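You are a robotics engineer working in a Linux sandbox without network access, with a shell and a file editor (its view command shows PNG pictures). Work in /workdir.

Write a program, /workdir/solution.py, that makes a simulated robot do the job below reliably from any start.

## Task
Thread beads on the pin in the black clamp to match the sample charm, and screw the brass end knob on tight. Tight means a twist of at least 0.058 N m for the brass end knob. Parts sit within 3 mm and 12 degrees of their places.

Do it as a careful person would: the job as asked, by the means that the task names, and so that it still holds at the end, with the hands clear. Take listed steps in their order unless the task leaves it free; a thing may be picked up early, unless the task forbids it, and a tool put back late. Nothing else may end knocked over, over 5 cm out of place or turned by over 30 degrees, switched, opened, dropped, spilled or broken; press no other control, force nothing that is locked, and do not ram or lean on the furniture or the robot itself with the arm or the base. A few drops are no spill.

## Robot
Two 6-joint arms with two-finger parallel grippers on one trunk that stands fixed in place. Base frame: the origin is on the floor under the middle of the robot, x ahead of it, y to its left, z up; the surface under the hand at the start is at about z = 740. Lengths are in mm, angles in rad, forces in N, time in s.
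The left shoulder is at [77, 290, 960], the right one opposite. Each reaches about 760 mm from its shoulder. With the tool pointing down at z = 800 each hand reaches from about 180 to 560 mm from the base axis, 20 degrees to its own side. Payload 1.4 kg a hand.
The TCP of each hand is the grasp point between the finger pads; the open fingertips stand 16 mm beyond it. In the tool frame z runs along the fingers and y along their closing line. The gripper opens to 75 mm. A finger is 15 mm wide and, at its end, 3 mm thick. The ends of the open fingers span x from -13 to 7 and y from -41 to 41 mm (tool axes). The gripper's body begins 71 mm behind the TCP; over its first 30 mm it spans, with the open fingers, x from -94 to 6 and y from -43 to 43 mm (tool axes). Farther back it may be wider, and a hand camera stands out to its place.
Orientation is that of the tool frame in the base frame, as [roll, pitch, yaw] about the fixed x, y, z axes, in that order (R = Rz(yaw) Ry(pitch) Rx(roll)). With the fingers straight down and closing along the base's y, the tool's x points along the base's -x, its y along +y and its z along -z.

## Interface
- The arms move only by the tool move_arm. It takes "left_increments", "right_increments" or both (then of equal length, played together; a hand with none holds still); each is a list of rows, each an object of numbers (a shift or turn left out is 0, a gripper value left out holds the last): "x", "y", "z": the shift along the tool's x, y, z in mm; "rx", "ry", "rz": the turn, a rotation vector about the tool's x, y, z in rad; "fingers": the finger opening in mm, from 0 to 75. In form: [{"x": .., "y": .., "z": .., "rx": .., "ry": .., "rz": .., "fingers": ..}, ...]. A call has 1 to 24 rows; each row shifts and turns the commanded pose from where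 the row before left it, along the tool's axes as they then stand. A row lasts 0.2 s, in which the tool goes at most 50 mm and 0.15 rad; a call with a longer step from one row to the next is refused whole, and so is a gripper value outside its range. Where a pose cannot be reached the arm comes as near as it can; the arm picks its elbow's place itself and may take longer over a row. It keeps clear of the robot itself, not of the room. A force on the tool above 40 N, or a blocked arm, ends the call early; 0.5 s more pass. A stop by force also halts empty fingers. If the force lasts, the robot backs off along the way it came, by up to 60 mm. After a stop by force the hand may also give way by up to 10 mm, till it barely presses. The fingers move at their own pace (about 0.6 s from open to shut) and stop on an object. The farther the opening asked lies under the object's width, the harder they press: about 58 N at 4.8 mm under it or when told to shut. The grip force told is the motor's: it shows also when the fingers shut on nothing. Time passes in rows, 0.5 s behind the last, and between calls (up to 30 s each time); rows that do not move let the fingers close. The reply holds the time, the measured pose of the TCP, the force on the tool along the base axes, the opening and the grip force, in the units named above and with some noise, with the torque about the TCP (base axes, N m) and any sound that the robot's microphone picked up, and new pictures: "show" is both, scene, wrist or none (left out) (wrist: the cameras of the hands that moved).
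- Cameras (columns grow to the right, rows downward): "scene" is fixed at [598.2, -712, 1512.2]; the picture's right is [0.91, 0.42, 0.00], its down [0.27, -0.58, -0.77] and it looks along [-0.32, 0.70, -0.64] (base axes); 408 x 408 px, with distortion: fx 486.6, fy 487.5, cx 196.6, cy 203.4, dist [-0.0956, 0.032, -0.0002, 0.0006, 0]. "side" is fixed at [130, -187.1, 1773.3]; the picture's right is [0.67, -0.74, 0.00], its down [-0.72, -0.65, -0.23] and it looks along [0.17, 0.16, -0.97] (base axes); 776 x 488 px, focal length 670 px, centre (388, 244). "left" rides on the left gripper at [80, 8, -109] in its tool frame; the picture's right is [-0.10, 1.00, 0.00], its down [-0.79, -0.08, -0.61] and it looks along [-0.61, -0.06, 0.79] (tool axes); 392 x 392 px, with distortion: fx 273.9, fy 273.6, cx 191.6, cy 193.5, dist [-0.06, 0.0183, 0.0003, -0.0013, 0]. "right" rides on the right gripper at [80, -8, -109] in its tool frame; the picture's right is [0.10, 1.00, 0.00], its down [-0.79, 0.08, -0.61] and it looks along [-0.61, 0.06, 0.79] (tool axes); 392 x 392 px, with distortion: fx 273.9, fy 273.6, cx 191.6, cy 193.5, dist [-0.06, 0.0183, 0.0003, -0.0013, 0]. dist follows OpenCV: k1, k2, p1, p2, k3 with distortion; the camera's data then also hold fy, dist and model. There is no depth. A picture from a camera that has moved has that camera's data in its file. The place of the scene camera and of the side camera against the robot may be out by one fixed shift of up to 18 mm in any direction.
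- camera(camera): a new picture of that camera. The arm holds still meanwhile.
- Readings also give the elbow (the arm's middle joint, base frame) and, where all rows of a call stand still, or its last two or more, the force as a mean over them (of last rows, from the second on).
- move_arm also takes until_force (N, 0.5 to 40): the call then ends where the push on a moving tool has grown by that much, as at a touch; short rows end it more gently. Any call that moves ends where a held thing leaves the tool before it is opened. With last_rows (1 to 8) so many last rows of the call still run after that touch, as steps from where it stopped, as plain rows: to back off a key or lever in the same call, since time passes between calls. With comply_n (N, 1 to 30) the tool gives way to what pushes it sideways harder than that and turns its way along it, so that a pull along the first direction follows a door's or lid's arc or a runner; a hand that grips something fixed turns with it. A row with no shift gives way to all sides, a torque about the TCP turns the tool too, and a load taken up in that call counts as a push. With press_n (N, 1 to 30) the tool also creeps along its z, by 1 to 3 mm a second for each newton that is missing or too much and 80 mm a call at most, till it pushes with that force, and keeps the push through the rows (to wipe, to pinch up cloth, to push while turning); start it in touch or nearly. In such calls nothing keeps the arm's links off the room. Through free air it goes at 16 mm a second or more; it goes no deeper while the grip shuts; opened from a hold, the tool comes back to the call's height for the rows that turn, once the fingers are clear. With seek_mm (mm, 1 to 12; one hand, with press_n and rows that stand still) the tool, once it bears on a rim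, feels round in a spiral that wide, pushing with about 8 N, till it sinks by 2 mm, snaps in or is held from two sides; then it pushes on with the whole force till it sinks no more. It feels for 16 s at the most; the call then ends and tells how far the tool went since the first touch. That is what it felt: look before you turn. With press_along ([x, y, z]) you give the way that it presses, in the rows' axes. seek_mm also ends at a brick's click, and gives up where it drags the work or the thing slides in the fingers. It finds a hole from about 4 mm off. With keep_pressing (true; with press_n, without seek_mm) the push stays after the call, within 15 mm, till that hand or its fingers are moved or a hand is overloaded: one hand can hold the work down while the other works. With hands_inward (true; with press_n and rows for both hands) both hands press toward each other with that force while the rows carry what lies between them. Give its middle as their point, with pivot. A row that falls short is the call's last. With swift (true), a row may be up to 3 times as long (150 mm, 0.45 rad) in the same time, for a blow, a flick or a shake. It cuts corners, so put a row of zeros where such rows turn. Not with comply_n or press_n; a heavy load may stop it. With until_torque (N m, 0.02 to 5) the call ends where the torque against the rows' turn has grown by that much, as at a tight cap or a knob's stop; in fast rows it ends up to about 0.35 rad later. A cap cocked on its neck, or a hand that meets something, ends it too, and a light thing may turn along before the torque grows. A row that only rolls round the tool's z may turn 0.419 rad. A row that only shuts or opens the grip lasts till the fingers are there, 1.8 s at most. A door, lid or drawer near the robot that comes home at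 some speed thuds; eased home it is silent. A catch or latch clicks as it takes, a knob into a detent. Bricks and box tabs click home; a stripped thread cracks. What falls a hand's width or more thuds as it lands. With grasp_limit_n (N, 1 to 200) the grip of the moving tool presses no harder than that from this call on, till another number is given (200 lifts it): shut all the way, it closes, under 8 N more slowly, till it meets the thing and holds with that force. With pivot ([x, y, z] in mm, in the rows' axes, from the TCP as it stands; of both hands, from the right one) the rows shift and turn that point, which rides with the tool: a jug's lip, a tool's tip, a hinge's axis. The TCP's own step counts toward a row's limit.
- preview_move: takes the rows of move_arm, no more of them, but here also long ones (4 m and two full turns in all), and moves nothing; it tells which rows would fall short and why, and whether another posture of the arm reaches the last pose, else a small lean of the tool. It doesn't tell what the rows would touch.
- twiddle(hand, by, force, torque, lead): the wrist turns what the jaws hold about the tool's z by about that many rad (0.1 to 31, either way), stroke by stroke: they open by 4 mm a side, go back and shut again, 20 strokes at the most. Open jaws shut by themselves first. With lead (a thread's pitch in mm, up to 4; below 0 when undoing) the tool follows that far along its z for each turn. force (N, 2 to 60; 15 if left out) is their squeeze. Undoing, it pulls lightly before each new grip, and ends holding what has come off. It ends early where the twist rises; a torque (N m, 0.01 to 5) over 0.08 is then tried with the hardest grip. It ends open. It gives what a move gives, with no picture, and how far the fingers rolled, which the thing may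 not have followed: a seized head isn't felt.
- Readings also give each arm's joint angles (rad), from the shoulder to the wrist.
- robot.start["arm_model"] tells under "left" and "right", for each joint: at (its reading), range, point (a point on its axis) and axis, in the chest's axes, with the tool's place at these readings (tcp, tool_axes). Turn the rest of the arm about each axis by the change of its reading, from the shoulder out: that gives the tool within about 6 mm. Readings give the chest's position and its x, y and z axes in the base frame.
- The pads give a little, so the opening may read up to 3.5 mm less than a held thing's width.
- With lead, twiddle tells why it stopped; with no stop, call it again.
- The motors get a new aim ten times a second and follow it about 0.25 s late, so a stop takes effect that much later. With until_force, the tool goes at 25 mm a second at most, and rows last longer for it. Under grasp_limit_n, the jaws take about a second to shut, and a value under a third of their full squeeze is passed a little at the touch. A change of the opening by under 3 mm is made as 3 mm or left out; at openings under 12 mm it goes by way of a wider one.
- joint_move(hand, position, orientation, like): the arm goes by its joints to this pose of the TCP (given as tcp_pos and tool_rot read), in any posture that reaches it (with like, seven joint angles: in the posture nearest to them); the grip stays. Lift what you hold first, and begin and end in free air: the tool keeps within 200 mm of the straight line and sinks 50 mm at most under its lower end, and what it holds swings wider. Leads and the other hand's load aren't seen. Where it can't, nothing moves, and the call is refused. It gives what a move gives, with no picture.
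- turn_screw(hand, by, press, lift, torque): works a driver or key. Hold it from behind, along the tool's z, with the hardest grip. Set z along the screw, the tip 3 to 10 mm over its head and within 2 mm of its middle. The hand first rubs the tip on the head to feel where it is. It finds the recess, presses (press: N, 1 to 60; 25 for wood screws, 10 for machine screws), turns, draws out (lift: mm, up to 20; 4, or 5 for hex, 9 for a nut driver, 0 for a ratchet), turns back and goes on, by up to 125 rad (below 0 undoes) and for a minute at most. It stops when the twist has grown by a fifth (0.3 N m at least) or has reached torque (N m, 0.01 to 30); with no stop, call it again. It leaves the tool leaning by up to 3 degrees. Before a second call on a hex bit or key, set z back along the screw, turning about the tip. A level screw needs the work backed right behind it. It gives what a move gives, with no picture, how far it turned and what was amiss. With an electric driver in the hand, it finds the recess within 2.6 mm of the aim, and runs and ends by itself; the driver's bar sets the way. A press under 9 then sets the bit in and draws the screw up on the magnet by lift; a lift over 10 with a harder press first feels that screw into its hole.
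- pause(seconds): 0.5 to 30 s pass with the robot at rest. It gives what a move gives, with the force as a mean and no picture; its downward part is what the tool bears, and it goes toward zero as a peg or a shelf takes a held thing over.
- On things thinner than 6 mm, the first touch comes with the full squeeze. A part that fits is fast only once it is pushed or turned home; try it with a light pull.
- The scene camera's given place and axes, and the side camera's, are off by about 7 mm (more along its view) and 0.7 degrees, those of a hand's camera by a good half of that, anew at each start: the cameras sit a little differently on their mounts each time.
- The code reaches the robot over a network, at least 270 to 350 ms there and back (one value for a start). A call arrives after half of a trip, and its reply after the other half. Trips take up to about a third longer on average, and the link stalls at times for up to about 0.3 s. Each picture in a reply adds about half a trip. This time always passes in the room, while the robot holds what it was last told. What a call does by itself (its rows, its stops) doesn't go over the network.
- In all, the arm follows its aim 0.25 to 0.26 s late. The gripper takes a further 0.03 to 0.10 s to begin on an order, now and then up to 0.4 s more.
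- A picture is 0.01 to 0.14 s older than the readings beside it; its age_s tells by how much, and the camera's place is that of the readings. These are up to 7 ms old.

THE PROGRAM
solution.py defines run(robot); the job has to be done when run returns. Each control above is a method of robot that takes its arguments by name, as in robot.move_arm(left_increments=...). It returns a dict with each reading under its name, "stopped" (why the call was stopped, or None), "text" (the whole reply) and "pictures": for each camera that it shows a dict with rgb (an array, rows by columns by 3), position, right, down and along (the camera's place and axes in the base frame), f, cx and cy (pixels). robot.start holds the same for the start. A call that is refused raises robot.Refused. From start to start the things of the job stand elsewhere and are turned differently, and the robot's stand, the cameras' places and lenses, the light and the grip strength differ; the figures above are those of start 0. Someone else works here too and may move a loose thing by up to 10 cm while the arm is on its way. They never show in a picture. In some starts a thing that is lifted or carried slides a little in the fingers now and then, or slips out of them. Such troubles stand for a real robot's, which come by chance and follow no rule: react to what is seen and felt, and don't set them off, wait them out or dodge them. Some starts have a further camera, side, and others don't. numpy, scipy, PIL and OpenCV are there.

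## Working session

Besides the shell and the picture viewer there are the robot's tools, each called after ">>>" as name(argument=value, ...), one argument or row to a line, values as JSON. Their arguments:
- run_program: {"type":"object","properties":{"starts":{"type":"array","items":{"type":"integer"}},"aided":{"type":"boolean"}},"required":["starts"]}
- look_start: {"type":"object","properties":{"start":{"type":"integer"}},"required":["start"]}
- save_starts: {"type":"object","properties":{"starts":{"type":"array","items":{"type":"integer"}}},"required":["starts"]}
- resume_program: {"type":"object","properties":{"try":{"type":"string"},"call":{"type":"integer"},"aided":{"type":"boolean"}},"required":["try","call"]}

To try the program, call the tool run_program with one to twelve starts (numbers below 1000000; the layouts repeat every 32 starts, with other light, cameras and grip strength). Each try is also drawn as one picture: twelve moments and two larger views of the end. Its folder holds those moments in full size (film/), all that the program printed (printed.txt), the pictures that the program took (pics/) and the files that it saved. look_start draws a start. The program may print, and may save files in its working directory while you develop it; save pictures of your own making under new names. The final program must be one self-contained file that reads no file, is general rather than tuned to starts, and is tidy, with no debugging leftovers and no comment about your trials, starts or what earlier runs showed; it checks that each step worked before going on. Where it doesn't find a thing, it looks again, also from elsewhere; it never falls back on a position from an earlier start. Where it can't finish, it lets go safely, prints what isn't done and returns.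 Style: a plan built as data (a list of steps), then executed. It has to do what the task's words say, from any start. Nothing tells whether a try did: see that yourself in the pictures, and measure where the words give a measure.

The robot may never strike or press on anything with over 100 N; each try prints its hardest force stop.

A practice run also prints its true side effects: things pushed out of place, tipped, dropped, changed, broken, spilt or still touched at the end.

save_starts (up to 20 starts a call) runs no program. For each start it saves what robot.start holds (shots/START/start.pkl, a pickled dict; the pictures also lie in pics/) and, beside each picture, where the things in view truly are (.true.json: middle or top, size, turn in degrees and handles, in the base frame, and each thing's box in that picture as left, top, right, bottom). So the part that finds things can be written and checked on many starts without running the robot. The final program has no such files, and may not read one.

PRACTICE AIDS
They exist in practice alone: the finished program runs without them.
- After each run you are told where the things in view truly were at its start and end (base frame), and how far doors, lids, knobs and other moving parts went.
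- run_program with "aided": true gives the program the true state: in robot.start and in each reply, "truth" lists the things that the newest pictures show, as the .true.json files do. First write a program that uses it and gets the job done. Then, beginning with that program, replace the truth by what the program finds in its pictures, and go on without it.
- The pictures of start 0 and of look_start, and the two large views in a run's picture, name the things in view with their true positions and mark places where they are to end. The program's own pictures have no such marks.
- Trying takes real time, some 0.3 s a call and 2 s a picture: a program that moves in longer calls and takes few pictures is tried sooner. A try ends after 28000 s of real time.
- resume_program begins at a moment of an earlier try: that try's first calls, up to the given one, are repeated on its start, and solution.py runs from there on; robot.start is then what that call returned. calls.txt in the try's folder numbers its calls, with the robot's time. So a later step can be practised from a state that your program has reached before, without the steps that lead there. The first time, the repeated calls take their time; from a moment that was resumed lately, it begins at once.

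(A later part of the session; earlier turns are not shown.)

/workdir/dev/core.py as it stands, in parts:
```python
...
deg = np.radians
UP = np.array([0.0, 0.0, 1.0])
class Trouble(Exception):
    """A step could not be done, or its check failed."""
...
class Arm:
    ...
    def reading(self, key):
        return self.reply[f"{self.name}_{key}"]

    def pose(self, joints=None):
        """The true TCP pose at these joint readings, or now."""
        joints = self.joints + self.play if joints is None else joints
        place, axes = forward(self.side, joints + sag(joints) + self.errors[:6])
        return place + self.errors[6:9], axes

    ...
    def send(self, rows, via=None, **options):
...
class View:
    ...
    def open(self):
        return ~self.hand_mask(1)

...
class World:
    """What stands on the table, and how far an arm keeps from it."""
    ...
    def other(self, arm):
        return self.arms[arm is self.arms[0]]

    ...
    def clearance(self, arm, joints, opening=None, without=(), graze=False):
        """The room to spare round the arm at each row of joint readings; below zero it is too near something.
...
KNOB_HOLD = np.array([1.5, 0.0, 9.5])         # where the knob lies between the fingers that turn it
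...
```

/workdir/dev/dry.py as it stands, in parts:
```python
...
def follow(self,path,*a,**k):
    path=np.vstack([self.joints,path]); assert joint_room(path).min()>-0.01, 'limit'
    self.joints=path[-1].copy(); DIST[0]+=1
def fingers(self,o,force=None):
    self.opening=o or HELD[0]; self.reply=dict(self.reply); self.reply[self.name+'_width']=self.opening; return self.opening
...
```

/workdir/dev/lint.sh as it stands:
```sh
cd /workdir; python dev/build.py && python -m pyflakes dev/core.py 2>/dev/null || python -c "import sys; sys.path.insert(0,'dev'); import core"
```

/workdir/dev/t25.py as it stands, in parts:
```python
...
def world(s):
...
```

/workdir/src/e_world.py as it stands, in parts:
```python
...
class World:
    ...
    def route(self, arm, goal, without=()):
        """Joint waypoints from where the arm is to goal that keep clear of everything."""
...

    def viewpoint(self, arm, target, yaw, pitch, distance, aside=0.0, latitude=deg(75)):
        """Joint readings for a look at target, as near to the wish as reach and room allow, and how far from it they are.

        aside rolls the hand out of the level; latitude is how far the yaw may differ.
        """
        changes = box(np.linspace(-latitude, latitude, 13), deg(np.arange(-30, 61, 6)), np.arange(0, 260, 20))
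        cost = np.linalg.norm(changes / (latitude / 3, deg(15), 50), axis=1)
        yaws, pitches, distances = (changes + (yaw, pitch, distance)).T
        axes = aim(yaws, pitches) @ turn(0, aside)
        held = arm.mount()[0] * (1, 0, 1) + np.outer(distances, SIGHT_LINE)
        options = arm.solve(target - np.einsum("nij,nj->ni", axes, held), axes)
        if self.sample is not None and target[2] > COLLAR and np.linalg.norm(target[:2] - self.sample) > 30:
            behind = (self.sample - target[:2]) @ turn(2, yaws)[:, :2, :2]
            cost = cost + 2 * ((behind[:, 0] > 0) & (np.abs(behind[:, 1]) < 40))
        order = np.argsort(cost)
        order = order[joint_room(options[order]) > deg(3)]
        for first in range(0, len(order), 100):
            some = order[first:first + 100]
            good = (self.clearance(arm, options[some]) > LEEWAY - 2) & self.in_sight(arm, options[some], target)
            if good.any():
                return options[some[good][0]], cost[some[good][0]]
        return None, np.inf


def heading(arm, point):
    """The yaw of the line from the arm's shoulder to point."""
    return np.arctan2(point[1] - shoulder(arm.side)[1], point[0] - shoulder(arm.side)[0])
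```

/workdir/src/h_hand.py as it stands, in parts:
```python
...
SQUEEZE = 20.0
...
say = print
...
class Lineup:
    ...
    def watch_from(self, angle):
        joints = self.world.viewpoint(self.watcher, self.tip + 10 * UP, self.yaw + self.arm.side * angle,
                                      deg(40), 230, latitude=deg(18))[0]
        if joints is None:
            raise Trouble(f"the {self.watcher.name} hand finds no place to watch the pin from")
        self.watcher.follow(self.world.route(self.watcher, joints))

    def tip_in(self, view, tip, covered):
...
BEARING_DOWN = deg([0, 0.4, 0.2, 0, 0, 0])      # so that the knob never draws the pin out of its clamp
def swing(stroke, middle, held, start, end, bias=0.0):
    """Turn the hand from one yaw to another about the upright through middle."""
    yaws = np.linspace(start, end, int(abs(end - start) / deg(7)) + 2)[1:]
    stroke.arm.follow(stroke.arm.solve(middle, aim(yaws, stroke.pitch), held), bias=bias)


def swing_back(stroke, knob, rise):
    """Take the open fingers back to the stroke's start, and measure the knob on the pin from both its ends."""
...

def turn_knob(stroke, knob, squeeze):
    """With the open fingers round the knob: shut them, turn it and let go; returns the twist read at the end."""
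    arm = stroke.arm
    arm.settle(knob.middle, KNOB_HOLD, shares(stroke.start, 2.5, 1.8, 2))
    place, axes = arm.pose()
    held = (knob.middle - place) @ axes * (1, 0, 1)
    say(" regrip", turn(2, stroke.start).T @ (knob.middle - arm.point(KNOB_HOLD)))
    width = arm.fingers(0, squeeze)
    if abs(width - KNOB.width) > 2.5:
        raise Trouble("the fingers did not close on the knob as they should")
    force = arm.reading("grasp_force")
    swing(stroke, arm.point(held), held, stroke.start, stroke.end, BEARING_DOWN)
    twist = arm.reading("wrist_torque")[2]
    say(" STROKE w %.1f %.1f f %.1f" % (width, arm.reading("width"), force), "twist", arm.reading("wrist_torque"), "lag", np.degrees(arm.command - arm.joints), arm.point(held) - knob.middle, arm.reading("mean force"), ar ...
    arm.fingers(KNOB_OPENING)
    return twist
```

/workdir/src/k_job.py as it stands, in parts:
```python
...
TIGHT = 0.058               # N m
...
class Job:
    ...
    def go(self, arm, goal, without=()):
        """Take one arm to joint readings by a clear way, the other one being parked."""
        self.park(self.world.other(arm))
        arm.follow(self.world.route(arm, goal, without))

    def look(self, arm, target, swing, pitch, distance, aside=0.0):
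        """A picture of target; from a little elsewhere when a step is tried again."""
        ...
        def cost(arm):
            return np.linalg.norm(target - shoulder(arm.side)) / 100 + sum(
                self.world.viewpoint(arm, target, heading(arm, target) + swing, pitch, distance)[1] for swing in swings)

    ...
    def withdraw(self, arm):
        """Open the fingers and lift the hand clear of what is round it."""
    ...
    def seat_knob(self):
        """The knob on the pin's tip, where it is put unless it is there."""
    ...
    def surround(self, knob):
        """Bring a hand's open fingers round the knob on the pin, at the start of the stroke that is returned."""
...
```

```bash
cd /workdir; cat src/k_job.py; cat dev/trial.py; cat dev/dry.py
```

```text
# ---------------------------------------------------------------- the job

PARKED = deg([20, -2, 5, -8, 0, 0])
SURVEY = ((200, 170, -15, 0), (230, 290, 0, 0), (420, 300, 25, 8), (620, 290, -20, 0), (630, 110, 25, -8),
          (470, 140, -35, 0), (630, 20, 10, 0), (560, -40, -10, 0), (380, 10, 15, -10), (300, -90, 20, 0),
          (210, -30, 5, 0), (200, 60, -10, 10), (300, 130, 35, 0))     # x, y, swing and roll of each look
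TIGHT = 0.058               # N m
ATTEMPTS = 5


class Job:
    """The steps of the job. Each checks its result, raises Trouble if it fails, and may then be tried again."""

    def __init__(self, robot):
        self.arms = [Arm(robot, name) for name in SIDES]
        self.world = World(self.arms)
        self.random = np.random.default_rng(0)
        self.beads = []             # the sample's colours and shapes, from the bottom up
        self.grip = None            # of a part that must not be dropped
        self.lost_at = WORK_AREA.mean(0)
        self.is_retry = False

    # moving and looking

    def park(self, arm):
        goal = PARKED * (arm.side, 1, 1, 1, 1, 1)
        if np.abs(arm.joints - goal).max() > deg(4):
            arm.follow(self.world.route(arm, goal))

    def go(self, arm, goal, without=()):
        """Take one arm to joint readings by a clear way, the other one being parked."""
        self.park(self.world.other(arm))
        arm.follow(self.world.route(arm, goal, without))

    def look(self, arm, target, swing, pitch, distance, aside=0.0):
        """A picture of target; from a little elsewhere when a step is tried again."""
        self.park(self.world.other(arm))
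        yaw = heading(arm, target) + swing + self.is_retry * deg(self.random.uniform(-25, 25))
        joints = self.world.viewpoint(arm, target, yaw, pitch, distance, aside)[0]
        if joints is None:
            raise Trouble(f"the {arm.name} hand finds no place to look from")
        self.go(arm, joints)
        return arm.look()

    def look_round(self, target, swings, pitch, distance, arm=None):
        """Pictures of target from several sides, by the arm that gets the best ones."""
        def cost(arm):
            return np.linalg.norm(target - shoulder(arm.side)) / 100 + sum(
                self.world.viewpoint(arm, target, heading(arm, target) + swing, pitch, distance)[1] for swing in swings)

        arm = arm or min(self.arms, key=cost)
        return [self.look(arm, target, swing, pitch, distance) for swing in swings]

    def look_over(self, arm, near, within):
        """Pictures of the table from above, as far as it lies within so many mm of near."""
        return [self.look(arm, np.array([x, y * arm.side, TABLE]), deg(swing * arm.side), deg(-12), 330, deg(aside * arm.side))
                for x, y, swing, aside in SURVEY if np.hypot(x - near[0], y * arm.side - near[1]) < within]

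    def withdraw(self, arm):
        """Open the fingers and lift the hand clear of what is round it."""
        place, axes = arm.pose()
        if arm.reading("width") < KNOB_OPENING - 3:
            arm.fingers(max(arm.reading("width") + 14, KNOB_OPENING))
        over_pin = self.world.pin is not None and np.linalg.norm(place[:2] - self.world.pin) < 35
        clear = PIN_TIP + 45 if over_pin else TABLE + 55
        if place[2] < clear - 5:
            arm.line(np.r_[place[:2], clear], axes, step=10)
        if arm.reading("width") < WIDE - 2:
            arm.fingers(WIDE)

    # finding parts

    def inspect(self, part):
        """Look at a part from several sides to learn its shape, its axes and its place."""
        views = self.look_round(part.middle, deg([-50, 0, 50]), deg(5), 170)
        identify(self.world, part, views)
        if part.shape is KNOB or not part.is_upright:
            views += self.look_round(part.middle, deg([100, 35, -35, -100]), deg(25), 170, views[0].arm)
            identify(self.world, part, views)

    def locate(self, colour, shape):
        """The loose part of this colour and shape, freshly inspected."""
        def oddness(part):
            return (part.shape is not shape, (part.yellowness < 0.65) != (shape is KNOB) and colour == "gold",
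                    part.middle[2] > BOARD + 5, -part.size)

        world = self.world
        for within in (0, 230, np.inf):
            world.find_parts([view for arm in self.arms for view in self.look_over(arm, self.lost_at, within)])
            for part in sorted((part for part in world.parts if part.colour == colour), key=oddness):
                if part.shape in (None, shape) or within == np.inf:
                    try:
                        self.inspect(part)
                    except Missing:
                        self.lost_at = part.middle[:2]
                        world.parts.remove(part)
                        continue
                    if part.shape is shape:
                        return part
        raise Trouble(f"no {colour} {shape.name} part is to be found")

    # handling parts

    def pick(self, grip):
        arm, part = grip.arm, grip.part
        self.park(self.world.other(arm))
        arm.fingers(grip.opening)
        self.go(arm, arm.solve(part.middle + HOVER * UP, grip.axes, grip.held), without=(part,))
        grasp(grip)
        self.world.parts.remove(part)
        self.grip = grip
        arm.line(arm.point(grip.held) + HOVER * UP, grip.axes, grip.held, step=10)
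        check_hold(grip, arm.look(), doubt=0)

    def put_down(self, grip):
        """Stand the held part on a free spot of the table, as upright as the hand can turn it."""
        arm, part = grip.arm, grip.part
        berth, cost = best_berth(grip, berths(self.world, part))
        if cost == np.inf:
            raise Trouble("there is no place to put the part down")
        axes = aim(berth.yaw, berth.pitch)
        middle = np.r_[berth.spot, TABLE + rest_height(part.shape, axes @ grip.part_axes)]
        say(" berth", berth.spot, np.degrees([berth.yaw, berth.pitch]), "tilt %.0f" % np.degrees(np.arccos((axes @ grip.part_axes)[2, 2])))
        self.go(arm, arm.solve(middle + HOVER * UP, axes, grip.held))
        check_hold(grip, arm.look())
        arm.line(middle + 7 * UP, axes, grip.held, step=8)
        touch_down(arm, middle, grip.held)
        self.grip = None
        part.middle = np.r_[arm.point(grip.held)[:2], middle[2]]
        self.world.parts.append(part)
        self.withdraw(arm)

    def fetch(self, colour, shape):
        """Take a part so that it can be set on the pin; one that lies ill for that is first put down elsewhere."""
        for _ in range(5):
            part = self.locate(colour, shape)
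            grip = grip_for_pin(self.world, part) if part.is_upright else None
            self.pick(grip or grip_for_table(self.world, part))
            if grip:
                return grip
            self.put_down(self.grip)
        raise Trouble(f"the {colour} part cannot be stood up within reach")

    def set_on_pin(self, grip, depth):
        """Line the held part's hole up with the pin, and lower it till the pin is depth deep in it."""
        arm, world = grip.arm, self.world
        lineup = Lineup(world, grip, pin_yaw(world, arm, grip.part.shape, grip.pitch, grip.held)[0])
        self.go(arm, arm.solve(lineup.tip + HOVER * UP, lineup.axes, grip.mouth))
        for angle, offset in itertools.product(WATCH, (0, 0.9, -0.9)):
            lineup.stand_off()
            if offset == 0:
                lineup.watch_from(angle)
            lineup.line_up(offset)
            if lineup.enter(depth):
                self.grip = None
                self.park(lineup.watcher)
                return lineup
        raise Trouble("the pin does not go into the hole")

    def is_threaded(self, colour, shape):
        """Whether a bead hides the pin where the next one belongs."""
        middle = np.r_[self.world.pin, self.world.stack_top + shape.below]
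        views = self.look_round(middle, deg([-20, 20]), deg(35), 200)
        say(" threaded?", [round(bare_pin(view, middle), 2) for view in views], [front_colours(view, middle) for view in views])
        return all(bare_pin(view, middle) < 0.8 or front_colours(view, middle)[COLOURS.index(colour)] > 0.75 for view in views)

    def knob_on_pin(self):
        """The knob, if it sits on the pin's tip."""
        top = np.r_[self.world.pin, PIN_TIP + 2]
        views = self.look_round(top, deg([-30, 30]), deg(30), 200)
        pixels, fills = zip(*(colour_spot(view, "gold", top, 14) for view in views))
        say(" knob on pin?", fills)
        if min(fills) < 0.25:
            return None
        middle = meet(views, [moved_to(view, top, pixel) for view, pixel in zip(views, pixels)], top, (5, 5, 3))[0]
        return Part("gold", middle, shape=KNOB, axes=np.eye(3))

    def read_column(self, spot):
        """The beads of the charm that stands at spot."""
        views = self.look_round(np.r_[spot, (COLLAR + SAMPLE_TOP) / 2], deg([-45, -15, 15, 45]), deg(35), 210)
        return read_charm(views, np.r_[spot, SAMPLE_TOP - KNOB.above])

    # the steps

    def get_ready(self):
        for arm in self.arms:
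            arm.jump(arm.joints)
            place, axes = arm.pose()
            if place[2] < SAMPLE_TOP + 60:
                arm.line(np.r_[place[:2], SAMPLE_TOP + 75], aim(np.arctan2(-axes[0, 1], axes[1, 1]), deg(5)))
            self.withdraw(arm)

    def survey(self):
        """Look over the table with both hands, learn the arms' errors and find the things."""
        world, views = self.world, []
        world.pin = world.sample = None
        for arm in self.arms:
            own = self.look_over(arm, self.lost_at, np.inf)
            arm.table_tint = table_tint(own)
            views += own
        calibrate(self.arms, views, lambda blob: True)
        world.find_fixtures(views)
        calibrate(self.arms, views, world.is_loose, (7, 5, 4, 3, 3))
        world.find_fixtures(views)
        world.find_boards(views)
        world.find_bare_spots(views)
        world.find_parts(views)

    def read_sample(self):
        self.beads = self.read_column(self.world.sample)
        say("sample", [(colour, shape.name) for colour, shape in self.beads])
        if not 0 < PIN_TIP - COLLAR - sum(shape.below + shape.above for _, shape in self.beads) < 12:
            raise Trouble("the beads read off the sample would not fill the pin")

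    def thread(self, colour, shape):
        world = self.world
        if not (self.is_retry and self.is_threaded(colour, shape)):
            grip = self.fetch(colour, shape)
            lineup = self.set_on_pin(grip, 10)
            depth = min(PIN_TIP - world.stack_top - 7, 55)
            grip.arm.line(lineup.tip - depth * UP, lineup.axes, grip.mouth, step=8)
            grip.arm.fingers(shape.width + 22)
            self.withdraw(grip.arm)
            if not self.is_threaded(colour, shape):
                raise Trouble("the bead is not on the pin")
        world.stack_top += shape.below + shape.above

    def seat_knob(self):
        """The knob on the pin's tip, where it is put unless it is there."""
        knob = self.knob_on_pin() if self.is_retry else None
        if knob is None:
            grip = self.fetch("gold", KNOB)
            self.set_on_pin(grip, 3.5)
            self.withdraw(grip.arm)
            knob = self.knob_on_pin()
        if knob is None:
            raise Trouble("the knob did not stay on the pin")
        return knob

    def surround(self, knob):
        """Bring a hand's open fingers round the knob on the pin, at the start of the stroke that is returned."""
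        for arm in self.arms:
            self.park(arm)
        stroke = best_stroke(self.world)
        arm = stroke.arm
        arm.fingers(KNOB_OPENING)
        self.go(arm, arm.solve(knob.middle + 25 * UP, aim(stroke.end, stroke.pitch), KNOB_HOLD), without=("pin",))
        swing_back(stroke, knob, 25)
        for rise in (12, 1):
            arm.line(knob.middle + rise * UP, aim(stroke.start, stroke.pitch), KNOB_HOLD, step=6)
            sight(arm, knob, 8, (2, 2, 1))
        return stroke

    def screw_on_knob(self):
        knob = self.seat_knob()
        stroke = self.surround(knob)
        for _ in range(40):
            turn_knob(stroke, knob, SQUEEZE)
            swing_back(stroke, knob, 0)
        self.withdraw(stroke.arm)

    def check_charm(self):
        if self.read_column(self.world.pin) != self.beads:
            raise Trouble("the charm does not look like the sample")

    def clear_hands(self):
        for arm in self.arms:
            self.withdraw(arm)
            self.park(arm)

    def recover(self):
        """After trouble: put down what is held, and take the hands away."""
        for arm in self.arms:
            with suppress(Trouble):
                arm.halt()
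        if self.grip:
            arm, part = self.grip.arm, self.grip.part
            place, axes = arm.pose()
            self.lost_at = place[:2]
            with suppress(Trouble):
                if arm.reading("width") > part.shape.width - 4:
                    arm.line(place + 25 * UP, axes, step=8)
                    self.put_down(self.grip)
            self.grip = None
        for action, arm in itertools.product((self.withdraw, self.park), self.arms):
            with suppress(Trouble):
                action(arm)


# ---------------------------------------------------------------- the plan

@dataclass
class Step:
    name: str
    action: Callable
    arguments: tuple = ()


def preparation(job):
    return [Step("get the hands ready", job.get_ready),
            Step("find the things on the table", job.survey),
            Step("read the sample charm", job.read_sample)]


def assembly(job):
    return [*(Step(f"thread the {colour} {shape.name} bead", job.thread, (colour, shape)) for colour, shape in job.beads),
            Step("screw the end knob on tight", job.screw_on_knob),
            Step("compare the charm with the sample", job.check_charm),
            Step("take the hands clear", job.clear_hands)]


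def execute(job, plan):
    """Carry out the steps in order; returns the names of those left undone."""
    for index, step in enumerate(plan):
        for attempt in range(ATTEMPTS):
            job.is_retry = attempt > 0
            try:
                step.action(*step.arguments)
                break
            except Trouble as trouble:
                print(f"Trouble at the step '{step.name}': {trouble}.")
                job.recover()
        else:
            return [step.name for step in plan[index:]]
    return []


def run(robot):
    job = Job(robot)
    undone = execute(job, preparation(job))
    undone = undone + ["make the charm"] if undone else execute(job, assembly(job))
    print("Not done: " + "; ".join(undone) + "." if undone else "The charm matches the sample and its knob is tight.")
"""helpers for trials: logs the views for offline use"""
import core as C, numpy as np, pickle, time, traceback
from arm import watchdog
np.set_printoptions(precision=2,suppress=True,linewidth=200)
LOG=[]; TAG=['']; TRUTH={}
_look=C.Arm.look
def note(r):
    for t in r.get('truth',[]): TRUTH[t['name']]=t
def look(self):
    r=self.robot.camera(camera=self.name); note(r)
    v=C.View(self,r['pictures'][self.name]); v.index=len(LOG)+1
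    LOG.append(dict(arm=self.name,joints=v.joints,opening=v.opening,errors=self.errors.copy(),tint=self.table_tint,tag=TAG[0],truth={t['name']:t for t in r.get('truth',[])},width=self.reading('width')))
    return v
C.Arm.look=look
def save(**k): pickle.dump(dict(views=LOG,**k),open('log.pkl','wb'))
SENT=[]
_send=C.Arm.send
def send(self,rows,via=None,**o):
    before=self.joints.copy(); t=self.reply['t']
    try: _send(self,rows,via,**o)
    finally: SENT.append(dict(arm=self.name,before=before,command=self.command.copy(),after=self.joints.copy(),rows=len(rows),tag=TAG[0],force=self.reply.get(self.name+'_mean force'),torque=self.reading('wrist_torque'),t=self.reply['t']))
C.Arm.send=send
def save(**k): pickle.dump(dict(views=LOG,sent=SENT,**k),open('log.pkl','wb'))
import builtins
_out=open('say.txt','w')
def say(*a):
    print(*a,file=_out); _out.flush()
C.say=say
def tr(n):
    t=TRUTH.get(n); return t and (t['centre'],t['yaw'],t['tilt'])
def restore(J,run,**k):
    """take over what an earlier try had learnt"""
    L=pickle.load(open(f'/workdir/runs/{run}/log.pkl','rb')); W=J.world
    for a in J.arms:
        m=[v for v in L['views'] if v['arm']==a.name][-1]; a.errors=m['errors']; a.table_tint=m['tint']; a.opening=round(a.reading('width')); a.jump(a.joints)
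    W.pin,W.sample,W.boards=L['pin'],L['sample'],L['boards']; TRUTH.update(L['truth'])
    off=np.r_[W.pin-TRUTH['charm pin']['centre'][:2],0]; P={}
    for n,t in TRUTH.items():
        if (n.endswith('bead') or 'knob' in n) and t['centre'][2]<770:
            P[n]=C.Part({'brass':'gold','yellow':'gold'}.get(n.split()[0],n.split()[0]),t['centre']+off); W.parts.append(P[n])
    return P
"""all planning of the job on a true layout, with ideal arms and no pictures"""
from t25 import *
from core import *
import sys, traceback
C.say=lambda *a: None
OUT=[]; DIST=[0]
def follow(self,path,*a,**k):
    path=np.vstack([self.joints,path]); assert joint_room(path).min()>-0.01, 'limit'
    self.joints=path[-1].copy(); DIST[0]+=1
def fingers(self,o,force=None):
    self.opening=o or HELD[0]; self.reply=dict(self.reply); self.reply[self.name+'_width']=self.opening; return self.opening
class V:
    def __init__(s,a): s.arm=a
HELD=[20]
Arm.follow=follow; Arm.fingers=fingers; Arm.look=lambda s:V(s); Arm.jump=lambda s,j:None; Arm.halt=lambda s:None
def settle(s,point,held=np.zeros(3),*a,**k): s.line(point,s.pose()[1],held); return True
Arm.settle=settle
def identify_(world,part,views): part.shape,part.axes=part.true
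def grasp_(grip):
    a,p=grip.arm,grip.part; a.line(p.middle,grip.axes,grip.held); grip.part_axes; HELD[0]=p.shape.width-.8; a.fingers(0)
    OUT.append('%s%.0f(%.1f)'%(a.name[0],np.degrees(grip.pitch),grip.cost)); LAST[0]=grip
def touch_(arm,middle,held):
    arm.line(middle,arm.pose()[1],held); g=LAST[0]; ax=arm.pose()[1]@g.part_axes; ax=ax*(1,-1,-1) if ax[2,2]<0 and g.part.shape is not KNOB else ax; t=np.degrees(np.arccos(min(ax[2,2],1)))
    if t<20: ax=turn(2,np.arctan2(ax[1,0],ax[0,0]))
    elif g.part.shape is BARREL: ax=along(unit(ax[:,2]*(1,1,0)))
    g.part.true=(g.part.shape,ax); OUT.append('>%s@%.0f,%.0f t%.0f'%(np.degrees(np.arcsin(-arm.pose()[1][2,0])).round().astype(int),*middle[:2],t))
LAST=[0]
C.identify=identify_; C.grasp=grasp_; C.touch_down=touch_; C.check_hold=lambda *a,**k:None; C.sight=lambda *a:None
def line_up(s,o):
    r=s.tip-s.watcher.camera()[0]; s.arm.line(s.tip+GAP*UP,s.axes,s.grip.mouth)
    az=s.arm.side*np.degrees(wrap(np.arctan2(r[1],r[0])-s.yaw)); el=np.degrees(np.arcsin(-unit(r)[2])); d=np.linalg.norm(r)
    if not 115<az<155 or el>42 or d>300: OUT.append('[az%.0f el%.0f d%.0f]'%(az,el,d))
Lineup.line_up=line_up; Lineup.enter=lambda s,d:s.arm.line(s.tip-d*UP,s.axes,s.grip.mouth) or True
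C.bare_pin=lambda *a:0; C.front_colours=lambda *a:np.ones(5); World.find_parts=lambda s,v:None
C.read_charm=lambda *a:[('red',ROUND),('cream',CUBE),('teal',BARREL),('gold',ROUND),('blue',CUBE),('cream',ROUND)]
def kop(s): s.look_round(np.r_[s.world.pin,902],deg([-30,30]),deg(30),200); return Part('gold',np.r_[s.world.pin,903],shape=KNOB,axes=np.eye(3))
Job.knob_on_pin=kop
C.swing_back=lambda st,k,rise:swing(st,k.middle+rise*UP,KNOB_HOLD,st.end,st.start)
C.turn_knob=lambda st,k,*a:swing(st,k.middle,KNOB_HOLD,st.start,st.end)
def screw(s):
    k=s.seat_knob(); st=s.surround(k); C.turn_knob(st,k); s.withdraw(st.arm)
Job.screw_on_knob=screw
for s in map(int,sys.argv[1:]):
    W,P=world(s)
    if W is None or any(n not in P for n in NEED): print(s,'unknown',W and [n for n in NEED if n not in P]); continue
    J=Job(Fake(s)); J.arms=W.arms; J.world=W; rng=np.random.default_rng(s); OUT.clear(); t=time.process_time()
    for n,p in P.items():
        p.colour={'brass':'gold','yellow':'gold'}.get(p.colour,p.colour); p.yellowness=0.5 if 'knob' in n else 0.8
        ax=p.axes if p.tilt<10 else turn(2,rng.uniform(0,6.28))@turn(1,deg(p.tilt)); p.true=(p.shape,ax); p.shape=p.axes=None
    sp=box(np.arange(270,571,30),np.arange(-270,271,30),[TABLE]); rings=sp[:,None]+36*turn(2,deg(np.arange(0,360,30)))[:,:,0]
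    W.bare_spots=sp[(W.floor(rings,5)==TABLE).all(1),:2]
    try:
        J.read_sample(); plan=assembly(J)
        for st in plan:
            u=execute(J,[st]); OUT.append('|')
            if u: OUT.append('FAIL'); break
    except Exception: traceback.print_exc()
    print(s,W.pin.astype(int),' '.join(OUT),'%.0fs'%(time.process_time()-t),flush=True)
```

```bash
cd /workdir; for d in runs/*; do echo "$d $(stat -c '%y' $d/solution.py | cut -c12-19) $(stat -c '%y' $d/printed.txt 2>/dev/null| cut -c12-19) $(tail -1 $d/calls.txt | cut -c1-40)"; done; cat runs/019_start3/solution.py; cat dev/arm.py | grep -n -A12 "def watchdog"; free -m; df -h /workdir | tail -1
```

```text
runs/003_start0 16:08:37 16:09:11 33 40.9 s move_arm
runs/004_start1 16:14:37 16:16:09 84 133.0 s move_arm
runs/004_start9 16:14:36 16:16:09 84 130.9 s move_arm
runs/005_start0 16:18:28 16:18:58 26 43.3 s move_arm
runs/006_start0 16:20:09 16:21:02 46 66.3 s move_arm
runs/007_start0 16:22:19 16:25:05 68 253.7 s camera
runs/008_start0 16:26:15 16:29:29 166 298.9 s move_arm
runs/009_start0 16:33:02 16:36:24 157 283.2 s move_arm
runs/010_start0 16:38:03 16:43:02 253 476.0 s move_arm
runs/011_start0 16:45:43 16:45:45 
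runs/011_start1 16:45:41 16:45:44 
runs/011_start3 16:45:43 16:45:45 
runs/011_start5 16:45:43 16:45:45 
runs/012_start3 00:52:05 00:52:44 38 53.2 s preview_move
runs/013_start0 01:14:26 01:15:37 122 229.4 s camera
runs/013_start11 01:13:50 01:15:02 119 220.4 s camera
runs/013_start15 01:13:50 01:15:10 119 226.5 s camera
runs/013_start16 01:15:05 01:16:18 120 214.6 s camera
runs/013_start18 01:15:08 01:16:21 118 228.1 s camera
runs/013_start19 01:13:54 01:15:10 121 227.6 s camera
runs/013_start21 01:15:04 01:16:17 119 215.2 s camera
runs/013_start23 01:14:26 01:15:39 120 226.6 s camera
runs/013_start25 01:14:32 01:15:44 119 219.3 s camera
runs/013_start26 01:14:29 01:15:43 118 213.7 s camera
runs/013_start31 01:15:07 01:16:21 118 217.0 s camera
runs/013_start5 01:13:50 01:15:02 119 218.4 s camera
runs/014_start12 01:39:57 01:43:48 159 244.4 s camera
runs/014_start3 01:39:55 01:44:07 187 263.1 s camera
runs/015_start10 01:46:15 02:01:13 505 882.6 s camera
runs/015_start13 01:46:17 01:47:36 50 83.2 s camera
runs/015_start20 01:46:16 02:00:48 499 843.9 s camera
runs/015_start3 01:46:15 01:57:10 388 645.2 s joint_move
runs/016_start10 02:04:14 02:04:14 295 516.1 s move_arm
runs/016_start20 02:04:14 02:04:14 295 498.1 s move_arm
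runs/017_start12 02:35:55 02:52:52 708 1182.4 s move_arm
runs/017_start20 02:35:55 02:49:41 601 989.8 s camera
runs/017_start3 02:35:54 02:50:38 641 1051.2 s camera
runs/018_start3 03:00:36 03:20:02 726 1192.0 s move_arm
runs/019_start3 03:24:28 03:39:39 1067 1940.3 s joint_move
import sys; sys.path.insert(0,'/workdir/dev')
from trial import *
deg=C.deg; n='brass end knob'
def run(robot):
    watchdog(2000); J=C.Job(robot); W=J.world
    try:
        P=restore(J,'017_start3'); W.stack_top=892.5; part=P[n]; TAG[0]=n
        J.inspect(part); grip=C.grip_for_pin(W,part); arm=grip.arm; say(grip.arm.name,np.degrees([grip.yaw,grip.pitch]),grip.held,grip.opening)
        TAG[0]='pick '+n; J.pick(grip); say(' true',tr(n))
        TAG[0]='thread '+n; J.set_knob(grip); TAG[0]='screw'; still=0; last=None; forces=[8,8,8,8,5,12,12,16,16,20,25,30,45,58,58]
        W.stack_top=909
        st=C.best_stroke(W); arm=st.arm; arm.fingers(C.KNOB_OPENING)
        J.go(arm,arm.solve(part.middle+25*C.UP,C.aim(st.start,st.pitch),C.KNOB_HOLD),without=('pin',))
        C.surround_knob(st,part)
        for i in range(50):
            C.turn_knob(st,part,forces[still]); y=tr(n)[1]; say(' true',forces[still],tr(n),tr('charm pin'),None if last is None else (last-y)%360, [l for l in arm.reply['text'].split('\n') if 'sound' in l.lower()])
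            if still or (last is not None and i>5 and not 50<(last-y)%360<300): still+=1
            last=y
            if still>=len(forces): break
        arm.look(); say(' true',tr(n)); arm.line(part.middle+40*C.UP,arm.pose()[1],C.KNOB_HOLD); arm.look()
    except Exception as e: say(traceback.format_exc()); print(repr(e))
    save(pin=W.pin,sample=W.sample,boards=W.boards,truth=TRUTH)
55:def watchdog(seconds):
56-    import signal, os, threading
57-    def kill():
58-        print('WATCHDOG',flush=True); os._exit(3)
59-    def soft(*a): raise TimeoutError('watchdog')
60-    try: signal.signal(signal.SIGALRM,soft); signal.alarm(int(seconds))
61-    except ValueError: print('no alarm')
62-    t=threading.Timer(seconds+30,kill); t.daemon=True; t.start()
               total        used        free      shared  buff/cache   available
Mem:            3984         337        3412          13         460        3647
Swap:              0           0           0
/dev/vda        252G  2.5G   79G   3% /tail: cannot open 'runs/011_start0/calls.txt' for reading: No such file or directory
tail: cannot open 'runs/011_start1/calls.txt' for reading: No such file or directory
tail: cannot open 'runs/011_start3/calls.txt' for reading: No such file or directory
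tail: cannot open 'runs/011_start5/calls.txt' for reading: No such file or directory
```

```bash
cd /workdir; cat runs/019_start3/say.txt | tail -120 | cut -c1-260
```

```text
 STROKE w 16.0 16.0 f 7.2 twist [0.09, -0.02, 0.06] lag [ 0.27  2.52 -1.31  2.28 -1.72 -0.75] [-5.59 -1.94 -6.76] [-5.79, -4.39, -0.05] None
 true 8 ([465.0, -30.0, 903.0], 66.0, 0) ([465.0, -30.0, 826.0], -91.0, 0) 108.0 []
 sight [ 0.3  -0.31 -0.  ] fill 0.68 fault 0.12
 regrip [ 0.53 -0.96  0.01]
 STROKE w 16.3 16.3 f 7.3 twist [0.12, -0.02, 0.07] lag [ 0.35  2.34 -1.6   2.1  -1.63 -0.66] [-3.98 -2.68 -4.12] [-6.01, -4.12, 0.46] None
 true 8 ([465.0, -30.0, 903.0], -42.0, 0) ([465.0, -30.0, 826.0], -91.0, 0) 108.0 []
 sight [-0.85  0.13  0.  ] fill 0.67 fault 0.12
 regrip [-0.08 -0.56 -0.53]
 STROKE w 16.3 16.3 f 7.0 twist [0.15, 0.02, 0.09] lag [ 0.33  2.74 -2.85  2.87 -1.8  -0.75] [-4.81 -1.29 -5.06] [-6.32, -5.11, 0.37] None
 true 8 ([465.0, -30.0, 903.0], -144.0, 0) ([465.0, -30.0, 826.0], -90.0, 0) 102.0 []
 sight [-0.3  -0.19 -0.  ] fill 0.66 fault 0.10
 regrip [ 0.18  0.13 -3.75]
 STROKE w 16.0 16.0 f 8.8 twist [0.12, -0.06, 0.08] lag [ 0.27  2.43 -1.18  1.92 -1.37 -0.67] [-2.16 -0.76  2.34] [-5.91, -4.46, 0.07] None
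 true 8 ([464.0, -30.0, 903.0], 106.0, 0) ([465.0, -30.0, 826.0], -90.0, 0) 110.0 []
 sight [ 0.52 -1.13 -0.01] fill 0.64 fault 0.13
 regrip [-0.58  0.5  -0.29]
 STROKE w 16.7 16.3 f 5.2 twist [0.16, -0.01, 0.09] lag [ 0.22  2.35 -2.13  2.24 -1.72 -0.73] [-4.42 -0.6  -5.81] [-5.98, -4.46, 0.17] None
 true 8 ([465.0, -30.0, 903.0], -2.0, 0) ([465.0, -30.0, 826.0], -91.0, 0) 108.0 []
 sight [-0.04  0.85  0.01] fill 0.67 fault 0.14
 regrip [-0.37 -0.33 -0.92]
 STROKE w 16.7 16.3 f 7.6 twist [0.12, -0.05, 0.04] lag [ 0.31  2.74 -2.12  2.31 -1.35 -0.76] [-3.52 -1.86 -1.59] [-6.06, -4.89, 0.18] None
 true 8 ([465.0, -30.0, 902.0], -93.0, 0) ([465.0, -30.0, 826.0], -91.0, 0) 91.0 []
 sight [ 0.31 -0.38 -0.  ] fill 0.65 fault 0.14
 regrip [ 0.87 -0.79  0.12]
 STROKE w 16.0 16.0 f 8.9 twist [0.13, -0.01, 0.09] lag [ 0.32  2.48 -1.4   2.02 -1.75 -0.33] [-3.6  -1.02 -1.65] [-6.15, -4.54, -0.14] None
 true 8 ([465.0, -30.0, 902.0], 162.0, 0) ([465.0, -30.0, 826.0], -90.0, 0) 105.0 []
 sight [-0.43  0.21  0.  ] fill 0.66 fault 0.15
 regrip [0.1  0.2  1.98]
 STROKE w 16.3 16.3 f 7.4 twist [0.12, 0.05, 0.08] lag [ 0.23  2.5  -1.84  1.72 -1.76 -0.39] [-5.66 -1.46 -6.1 ] [-6.26, -4.66, -0.02] None
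 true 8 ([465.0, -30.0, 902.0], 51.0, 0) ([465.0, -30.0, 826.0], -90.0, 0) 111.0 []
 sight [ 0.51 -1.29 -0.02] fill 0.64 fault 0.13
 regrip [-1.08  0.04  1.  ]
 STROKE w 16.7 16.7 f 6.7 twist [0.14, 0.03, 0.08] lag [ 0.17  2.83 -2.43  2.57 -1.87 -0.53] [-6.66  0.7  -7.68] [-6.16, -4.64, 0.11] None
 true 8 ([465.0, -30.0, 902.0], -45.0, 0) ([465.0, -30.0, 826.0], -90.0, 0) 96.0 []
 sight [-0.01 -0.21 -0.  ] fill 0.63 fault 0.15
 regrip [ 0.82 -0.   -0.97]
 STROKE w 16.3 16.7 f 5.6 twist [0.13, -0.01, 0.07] lag [ 0.09  1.81 -0.93  1.49 -1.94 -0.36] [-6.26 -1.18 -6.37] [-6.48, -4.66, 0.05] None
 true 8 ([465.0, -30.0, 902.0], -147.0, 0) ([465.0, -30.0, 826.0], -91.0, 0) 102.0 []
 sight [0.38 0.08 0.  ] fill 0.62 fault 0.14
 regrip [ 0.69 -1.91  1.47]
 STROKE w 16.0 16.0 f 7.1 twist [0.12, -0.04, 0.06] lag [ 0.07  2.78 -1.84  2.34 -1.58 -0.51] [-6.26 -0.32 -3.45] [-5.95, -4.14, -0.08] None
 true 8 ([465.0, -30.0, 902.0], 107.0, 0) ([465.0, -30.0, 826.0], -90.0, 0) 106.0 []
 sight [-0.26 -1.17 -0.01] fill 0.63 fault 0.17
 regrip [ 0.98 -0.86  4.55]
 STROKE w 16.7 16.3 f 7.2 twist [0.14, -0.03, 0.07] lag [ 0.02  2.96 -2.28  2.29 -1.72 -0.49] [-6.59 -0.11 -6.66] [-5.97, -4.23, 0.09] None
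 true 8 ([465.0, -30.0, 902.0], -3.0, 0) ([465.0, -30.0, 826.0], -90.0, 0) 110.0 []
 sight [0.15 0.4  0.  ] fill 0.63 fault 0.16
 regrip [ 0.01 -0.25 -0.34]
 STROKE w 16.7 16.7 f 7.4 twist [0.12, 0.03, 0.07] lag [ 0.08  2.82 -2.21  2.49 -1.96 -0.37] [-7.81  0.37 -5.38] [-6.1, -4.29, -0.35] None
 true 8 ([465.0, -30.0, 901.0], -95.0, 0) ([465.0, -30.0, 826.0], -91.0, 0) 92.0 []
 sight [-0.09  0.99  0.01] fill 0.67 fault 0.17
 regrip [ 0.39 -0.13 -0.54]
 STROKE w 16.0 16.3 f 6.5 twist [0.14, -0.06, 0.12] lag [ 0.02  3.11 -2.44  2.91 -1.94 -0.38] [-8.9  -0.76 -7.26] [-6.09, -3.91, -0.08] None
 true 8 ([465.0, -30.0, 901.0], 160.0, 0) ([465.0, -30.0, 826.0], -90.0, 0) 105.0 []
 sight [-0.16 -0.42 -0.01] fill 0.63 fault 0.15
 regrip [ 1.07 -0.71  3.21]
 STROKE w 16.3 16.3 f 7.3 twist [0.12, -0.02, 0.07] lag [ 0.03  3.02 -2.55  2.58 -2.06 -0.42] [-7.88 -0.58 -8.41] [-5.99, -4.18, -0.3] None
 true 8 ([465.0, -30.0, 901.0], 54.0, 0) ([465.0, -30.0, 826.0], -91.0, 0) 106.0 []
 sight [ 0.11 -0.82 -0.01] fill 0.62 fault 0.15
 regrip [ 2.32 -3.31  3.53]
 STROKE w 16.3 16.3 f 7.0 twist [0.12, 0.0, 0.14] lag [ 0.03  2.41 -1.56  2.11 -2.35 -0.56] [-9.42  0.02 -7.7 ] [-5.1, -3.5, -0.03] None
 true 8 ([465.0, -30.0, 901.0], -36.0, 0) ([465.0, -30.0, 826.0], -91.0, 0) 90.0 []
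 sight [0.08 0.71 0.01] fill 0.63 fault 0.18
 regrip [ 0.26 -1.12  4.29]
 STROKE w 17.1 16.7 f 5.1 twist [0.12, 0.02, 0.13] lag [ 0.07  2.6  -1.24  1.79 -2.2  -0.37] [-9.08  0.64 -8.47] [-6.18, -4.24, -0.46] None
 true 8 ([465.0, -30.0, 901.0], -124.0, 0) ([465.0, -30.0, 826.0], -90.0, 0) 88.0 []
 sight [ 0.09 -0.75 -0.01] fill 0.64 fault 0.17
 regrip [ 0.06 -0.54  1.89]
 STROKE w 16.0 16.0 f 7.3 twist [0.1, 0.0, 0.07] lag [ 0.02  2.89 -2.34  2.21 -2.63 -0.5 ] [-10.81   0.63  -7.93] [-5.93, -3.9, 0.21] None
 true 8 ([466.0, -30.0, 901.0], 160.0, 1) ([465.0, -30.0, 826.0], -90.0, 0) 76.0 []
 sight [0.66 0.15 0.  ] fill 0.64 fault 0.15
 regrip [ 0.3  -2.27  1.94]
 STROKE w 16.7 16.0 f 7.1 twist [0.08, -0.04, 0.13] lag [-0.08  2.41 -1.55  1.45 -2.39 -0.25] [-13.42   0.55  -8.72] [-6.11, -4.12, 0.04] None
 true 8 ([465.0, -30.0, 901.0], 85.0, 1) ([465.0, -30.0, 826.0], -91.0, 0) 75.0 []
 sight [-0.19 -0.25 -0.  ] fill 0.67 fault 0.19
 regrip [-0.85  0.06  0.22]
 STROKE w 16.3 16.3 f 7.6 twist [0.11, 0.02, 0.14] lag [ 0.11  1.91 -1.16  1.27 -1.91 -0.63] [-7.17  1.32 -6.17] [-5.91, -4.46, -0.24] None
 true 8 ([465.0, -30.0, 901.0], 52.0, 0) ([465.0, -30.0, 826.0], -90.0, 0) 33.0 []
 sight [-0.81  1.02  0.01] fill 0.62 fault 0.19
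 regrip [0.28 0.17 0.54]
 STROKE w 16.3 16.0 f 7.2 twist [0.12, 0.02, 0.12] lag [-0.08  3.02 -2.69  2.27 -1.96 -0.26] [-11.36  -0.51  -8.26] [-6.16, -3.9, -0.16] None
 true 8 ([465.0, -30.0, 901.0], 52.0, 1) ([465.0, -30.0, 826.0], -91.0, 0) 0.0 []
 sight [ 0.2  -1.23 -0.01] fill 0.68 fault 0.21
 regrip [0.07 0.89 0.87]
 STROKE w 16.7 16.0 f 6.9 twist [0.07, 0.01, 0.08] lag [-0.08  2.53 -1.96  1.47 -2.41 -0.52] [-11.12   0.57  -7.61] [-6.34, -3.67, 0.17] None
 true 8 ([465.0, -30.0, 901.0], 53.0, 0) ([465.0, -30.0, 826.0], -90.0, 0) 359.0 []
 sight [ 0.66 -0.94 -0.01] fill 0.62 fault 0.19
 regrip [ 0.7   0.88 -0.7 ]
 STROKE w 16.3 16.0 f 7.2 twist [0.12, 0.02, 0.09] lag [-0.12  2.35 -2.12  1.41 -2.9  -0.62] [-11.42  -0.27  -7.47] [-6.68, -4.27, -0.03] None
 true 8 ([465.0, -30.0, 901.0], 52.0, 0) ([465.0, -30.0, 826.0], -90.0, 0) 1.0 []
 sight [-1.13  2.64  0.03] fill 0.67 fault 0.17
 regrip [ 1.11 -0.23  0.74]
 STROKE w 16.7 16.0 f 3.5 twist [0.09, 0.02, 0.11] lag [-0.06  2.76 -2.53  1.81 -2.41 -0.64] [-12.97  -1.17  -9.32] [-6.68, -4.36, -0.02] None
 true 5 ([465.0, -30.0, 901.0], 53.0, 0) ([465.0, -30.0, 826.0], -90.0, 0) 359.0 []
 sight [ 0.69 -1.14 -0.01] fill 0.67 fault 0.17
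 regrip [-1.   -0.28 -0.31]
 STROKE w 16.3 16.0 f 12.5 twist [0.13, 0.03, 0.12] lag [ 0.02  2.24 -1.15  0.94 -2.4  -0.55] [-13.06   0.96  -8.71] [-6.57, -4.1, 0.08] None
 true 12 ([465.0, -30.0, 901.0], 53.0, 0) ([465.0, -30.0, 826.0], -90.0, 0) 0.0 []
 sight [-0.01 -1.   -0.01] fill 0.69 fault 0.17
 regrip [ 0.68  0.19 -1.04]
Traceback (most recent call last):
  File "solution.py", line 16, in run
    C.turn_knob(st,part,forces[still]); y=tr(n)[1]; say(' true',forces[still],tr(n),tr('charm pin'),None if last is None else (last-y)%360, [l for l in arm.reply['text'].split('\n') if 'sound' in l.lower()])
    ~~~~~~~~~~~^^^^^^^^^^^^^^^^^^^^^^^
  File "/workdir/dev/core.py", line 1572, in turn_knob
    swing(stroke, arm.point(KNOB_HOLD), stroke.start, stroke.end, lead=FRICTION * (1, 0, 0, 1, 1, 1), bias=BEARING_DOWN)
    ~~~~~^^^^^^^^^^^^^^^^^^^^^^^^^^^^^^^^^^^^^^^^^^^^^^^^^^^^^^^^^^^^^^^^^^^^^^^^^^^^^^^^^^^^^^^^^^^^^^^^^^^^^^^^^^^^^^^
  File "/workdir/dev/core.py", line 1541, in swing
    stroke.arm.follow(stroke.arm.solve(middle, aim(yaws, stroke.pitch), KNOB_HOLD), **options)
    ~~~~~~~~~~~~~~~~~^^^^^^^^^^^^^^^^^^^^^^^^^^^^^^^^^^^^^^^^^^^^^^^^^^^^^^^^^^^^^^^^^^^^^^^^^
  File "/workdir/dev/core.py", line 283, in follow
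    self.send(rows, via=path[-2] if len(path) > 3 else None, **options)
    ~~~~~~~~~^^^^^^^^^^^^^^^^^^^^^^^^^^^^^^^^^^^^^^^^^^^^^^^^^^^^^^^^^^
  File "/workdir/dev/trial.py", line 20, in send
    try: _send(self,rows,via,**o)
         ~~~~~^^^^^^^^^^^^^^^^^^^
  File "/workdir/dev/core.py", line 270, in send
    raise Trouble(f"the {self.name} arm was stopped: {reply['stopped']}")
core.Trouble: the right arm was stopped: stopped in row 15 (right hand): the held thing left the tool; the commanded pose is now the measured one
```

```bash
cd /workdir; python - <<'E'
import re
p='src/k_job.py'; s=open(p).read()
s=s.replace('''        knob = self.seat_knob()
        stroke = self.surround(knob)
        for _ in range(40):
            turn_knob(stroke, knob, SQUEEZE)
            swing_back(stroke, knob, 0)
        self.withdraw(stroke.arm)
''','''        """Turn the knob till the twist, less the arm's own friction, has been over TIGHT for several strokes."""
        knob = self.seat_knob()
        stroke = self.surround(knob)
        idle, firm = idle_twist(stroke, knob), 0
        for _ in range(STROKES):
            swing_back(stroke, knob, 0)
            twist = turn_knob(stroke, knob, SQUEEZE) - idle
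            firm = firm + 1 if twist > TIGHT else 0
            say(" twist %.3f idle %.3f" % (twist, idle))
            if firm == 3:
                self.withdraw(stroke.arm)
                return
        raise Trouble("the knob does not get tight")
''')
s=s.replace('''ATTEMPTS = 5
''','''STROKES = 70
ATTEMPTS = 5
''')
s=s.replace('''            except Trouble as trouble:
                print(f"Trouble at the step '{step.name}': {trouble}.")
''','''            except Exception as trouble:
                print(f"Trouble at the step '{step.name}': {trouble}.")
                say("TROUBLE", step.name, trouble)
''')
open(p,'w').write(s)
p='src/h_hand.py'; s=open(p).read()
s=s.replace('''def turn_knob(stroke''','''def read_twist(arm, count):
    """The torque on the hand about the upright, as a mean of several readings."""
    twists = [arm.reading("wrist_torque")[2]]
    for _ in range(count - 1):
        arm.send([{}])
        twists.append(arm.reading("wrist_torque")[2])
    say("  twists", twists)
    return np.mean(twists)


def idle_twist(stroke, knob):
    """The twist that the arm's own friction shows at the end of a stroke with open fingers."""
    swing(stroke, knob.middle, KNOB_HOLD, stroke.start, stroke.end, BEARING_DOWN)
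    return read_twist(stroke.arm, 12)


def turn_knob(stroke''')
s=s.replace('''    twist = arm.reading("wrist_torque")[2]
    say(" STROKE''','''    twist = read_twist(arm, 4)
    say(" STROKE''')
open(p,'w').write(s)
E
sh dev/lint.sh; cat dev/t25.py | head -40; cd dev; timeout 300 python - <<'E'
import sys; sys.argv=['x']
exec(open('dry.py').read().replace("for s in map(int,sys.argv[1:]):","""_r=World.route
def r(self,arm,goal,without=()):
    try: return _r(self,arm,goal,without)
    except Trouble:
        o=self.other(arm); print('ROUTE',arm.name,np.degrees(arm.joints),arm.pose()[0],'->',np.degrees(goal),arm.pose(goal)[0],self.clearance(arm,np.array([arm.joints,goal]),without=without),'other',np.degrees(o.joints),o.pose()[0],arm.opening); traceback.print_stack(limit=5); print(self.pin,self.sample); raise SystemExit
World.route=r
for s in [24]:"""))
E
```

```text
# planner feasibility on the true layouts
from off import *
SH=dict(round=C.ROUND,barrel=C.BARREL,knob=C.KNOB,cube=C.CUBE)
NEED=['red round bead','cream cube bead','teal barrel bead','yellow round bead','blue cube bead','cream round bead','brass end knob']
def world(s):
    T=truth(s); A=arms(s); W=C.World(A)
    for a in A: a.joints=C.PARKED*(a.side,1,1,1,1,1)
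    for r in glob.glob(f'/workdir/runs/013_start{s}/log.pkl')[:1]: T={**pickle.load(open(r,'rb'))['truth'],**T}
    if 'charm pin' not in T: return None,None
    W.pin=np.array(T['charm pin']['centre'][:2]); W.sample=np.array(T['sample charm']['centre'][:2]) if 'sample charm' in T else W.pin+[140,50]
    P={}
    for n,t in T.items():
        if 'bead board' in n: W.boards.append((np.array(t['centre'][:2]),C.turn(2,C.deg(t['yaw']))[:2,:2].T))
        if n.endswith('bead') or 'knob' in n:
            w=n.split(); P[n]=C.Part(w[0],np.array(t['centre']),shape=SH['knob' if 'knob' in w else w[1]],axes=C.turn(2,C.deg(t['yaw']))); P[n].tilt=t['tilt']; W.parts.append(P[n])
    return W,P
if __name__=='__main__':
  for s in range(32):
    W,P=world(s); out=[]; t=time.process_time()
    if W is None: continue
    for n in NEED:
        if n not in P: out.append('   ?    '); continue
        g=C.grip_for_pin(W,P[n]); W.parts.remove(P[n])
        out.append('%s%3.0f %3.1f'%(g.arm.name[0],np.degrees(g.pitch),g.cost) if g else 'NONE %s'%P[n].middle[:2].astype(int))
    print(s,W.pin.astype(int),' | '.join(out),'%.1fs'%(time.process_time()-t))
ROUTE right [-20.  -2.   5.  -8.   0.   0.] [ 279.96 -380.06 1027.47] -> [ 80.64 -17.83  54.35 -82.54 -51.72 -37.47] [218.26 -34.61 949.27] [138.53  24.36] other [-49.89  38.14 -26.18 -10.73   3.71 -66.65] [364.05  18.15 936.88] 75.0
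[365.  20.] [477. 172.]  File "/workdir/dev/core.py", line 2068, in execute
    step.action(*step.arguments)
  File "/workdir/dev/core.py", line 1962, in thread
    lineup = self.set_on_pin(grip, 10)
  File "/workdir/dev/core.py", line 1895, in set_on_pin
    lineup.watch_from(angle)
  File "/workdir/dev/core.py", line 1625, in watch_from
    self.watcher.follow(self.world.route(self.watcher, joints))
  File "<string>", line 47, in r
```

```bash
cd /workdir; python - <<'E'
p='src/e_world.py'; s=open(p).read()
s=s.replace('''    def viewpoint(self, arm, target, yaw, pitch, distance, aside=0.0, latitude=deg(75)):
        """Joint readings for a look at target, as near to the wish as reach and room allow, and how far from it they are.
''','''    def viewpoints(self, arm, target, yaw, pitch, distance, aside=0.0, latitude=deg(75)):
        """Yields joint readings for a look at target and how far they are from the wish, the nearest first.
''')
s=s.replace('''            if good.any():
                return options[some[good][0]], cost[some[good][0]]
        return None, np.inf
''','''            if good.any():
                yield options[some[good][0]], cost[some[good][0]]

    def route_to_view(self, arm, *wish, **options):
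        """Joint waypoints to the best of the viewpoints that the arm can get to."""
        for joints, _ in itertools.islice(self.viewpoints(arm, *wish, **options), 5):
            with suppress(Trouble):
                return self.route(arm, joints)
        raise Trouble(f"the {arm.name} hand finds no place to look from")
''')
open(p,'w').write(s)
p='src/h_hand.py'; s=open(p).read()
s=s.replace('''        joints = self.world.viewpoint(self.watcher, self.tip + 10 * UP, self.yaw + self.arm.side * angle,
                                      deg(40), 230, latitude=deg(18))[0]
        if joints is None:
            raise Trouble(f"the {self.watcher.name} hand finds no place to watch the pin from")
        self.watcher.follow(self.world.route(self.watcher, joints))
''','''        self.watcher.follow(self.world.route_to_view(self.watcher, self.tip + 10 * UP, self.yaw + self.arm.side * angle,
                                                     deg(40), 230, latitude=deg(18)))
''')
open(p,'w').write(s)
p='src/k_job.py'; s=open(p).read()
s=s.replace('''        joints = self.world.viewpoint(arm, target, yaw, pitch, distance, aside)[0]
        if joints is None:
            raise Trouble(f"the {arm.name} hand finds no place to look from")
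        self.go(arm, joints)
        return arm.look()
''','''        arm.follow(self.world.route_to_view(arm, target, yaw, pitch, distance, aside))
        return arm.look()
''')
s=s.replace('''                self.world.viewpoint(arm, target, heading(arm, target) + swing, pitch, distance)[1] for swing in swings)
''','''                next(self.world.viewpoints(arm, target, heading(arm, target) + swing, pitch, distance), (None, np.inf))[1]
                for swing in swings)
''')
open(p,'w').write(s)
p='dev/arm.py'; s=open(p).read()
s=s.replace("raise TimeoutError('watchdog')","raise KeyboardInterrupt('watchdog')")
open(p,'w').write(s)
E
sh dev/lint.sh; cd dev; timeout 500 python dry.py 24 & timeout 500 python dry.py 0; wait
```

```text
24 [365  20] l16(0.3) | l12(1.5) | l16(0.1) | l16(0.1) | l-4(3.5) | l-4(3.7) [az144 el11 d312] | r16(0.5) | | | 39s
0 [365  20] l16(7.0) | r20(1.0) | r20(0.0) | l32(1.9) | l44(1.9) | r-16(0.9) >-16@360,-270 t0 r20(0.2) | r20(3.2) | | | 39s
```

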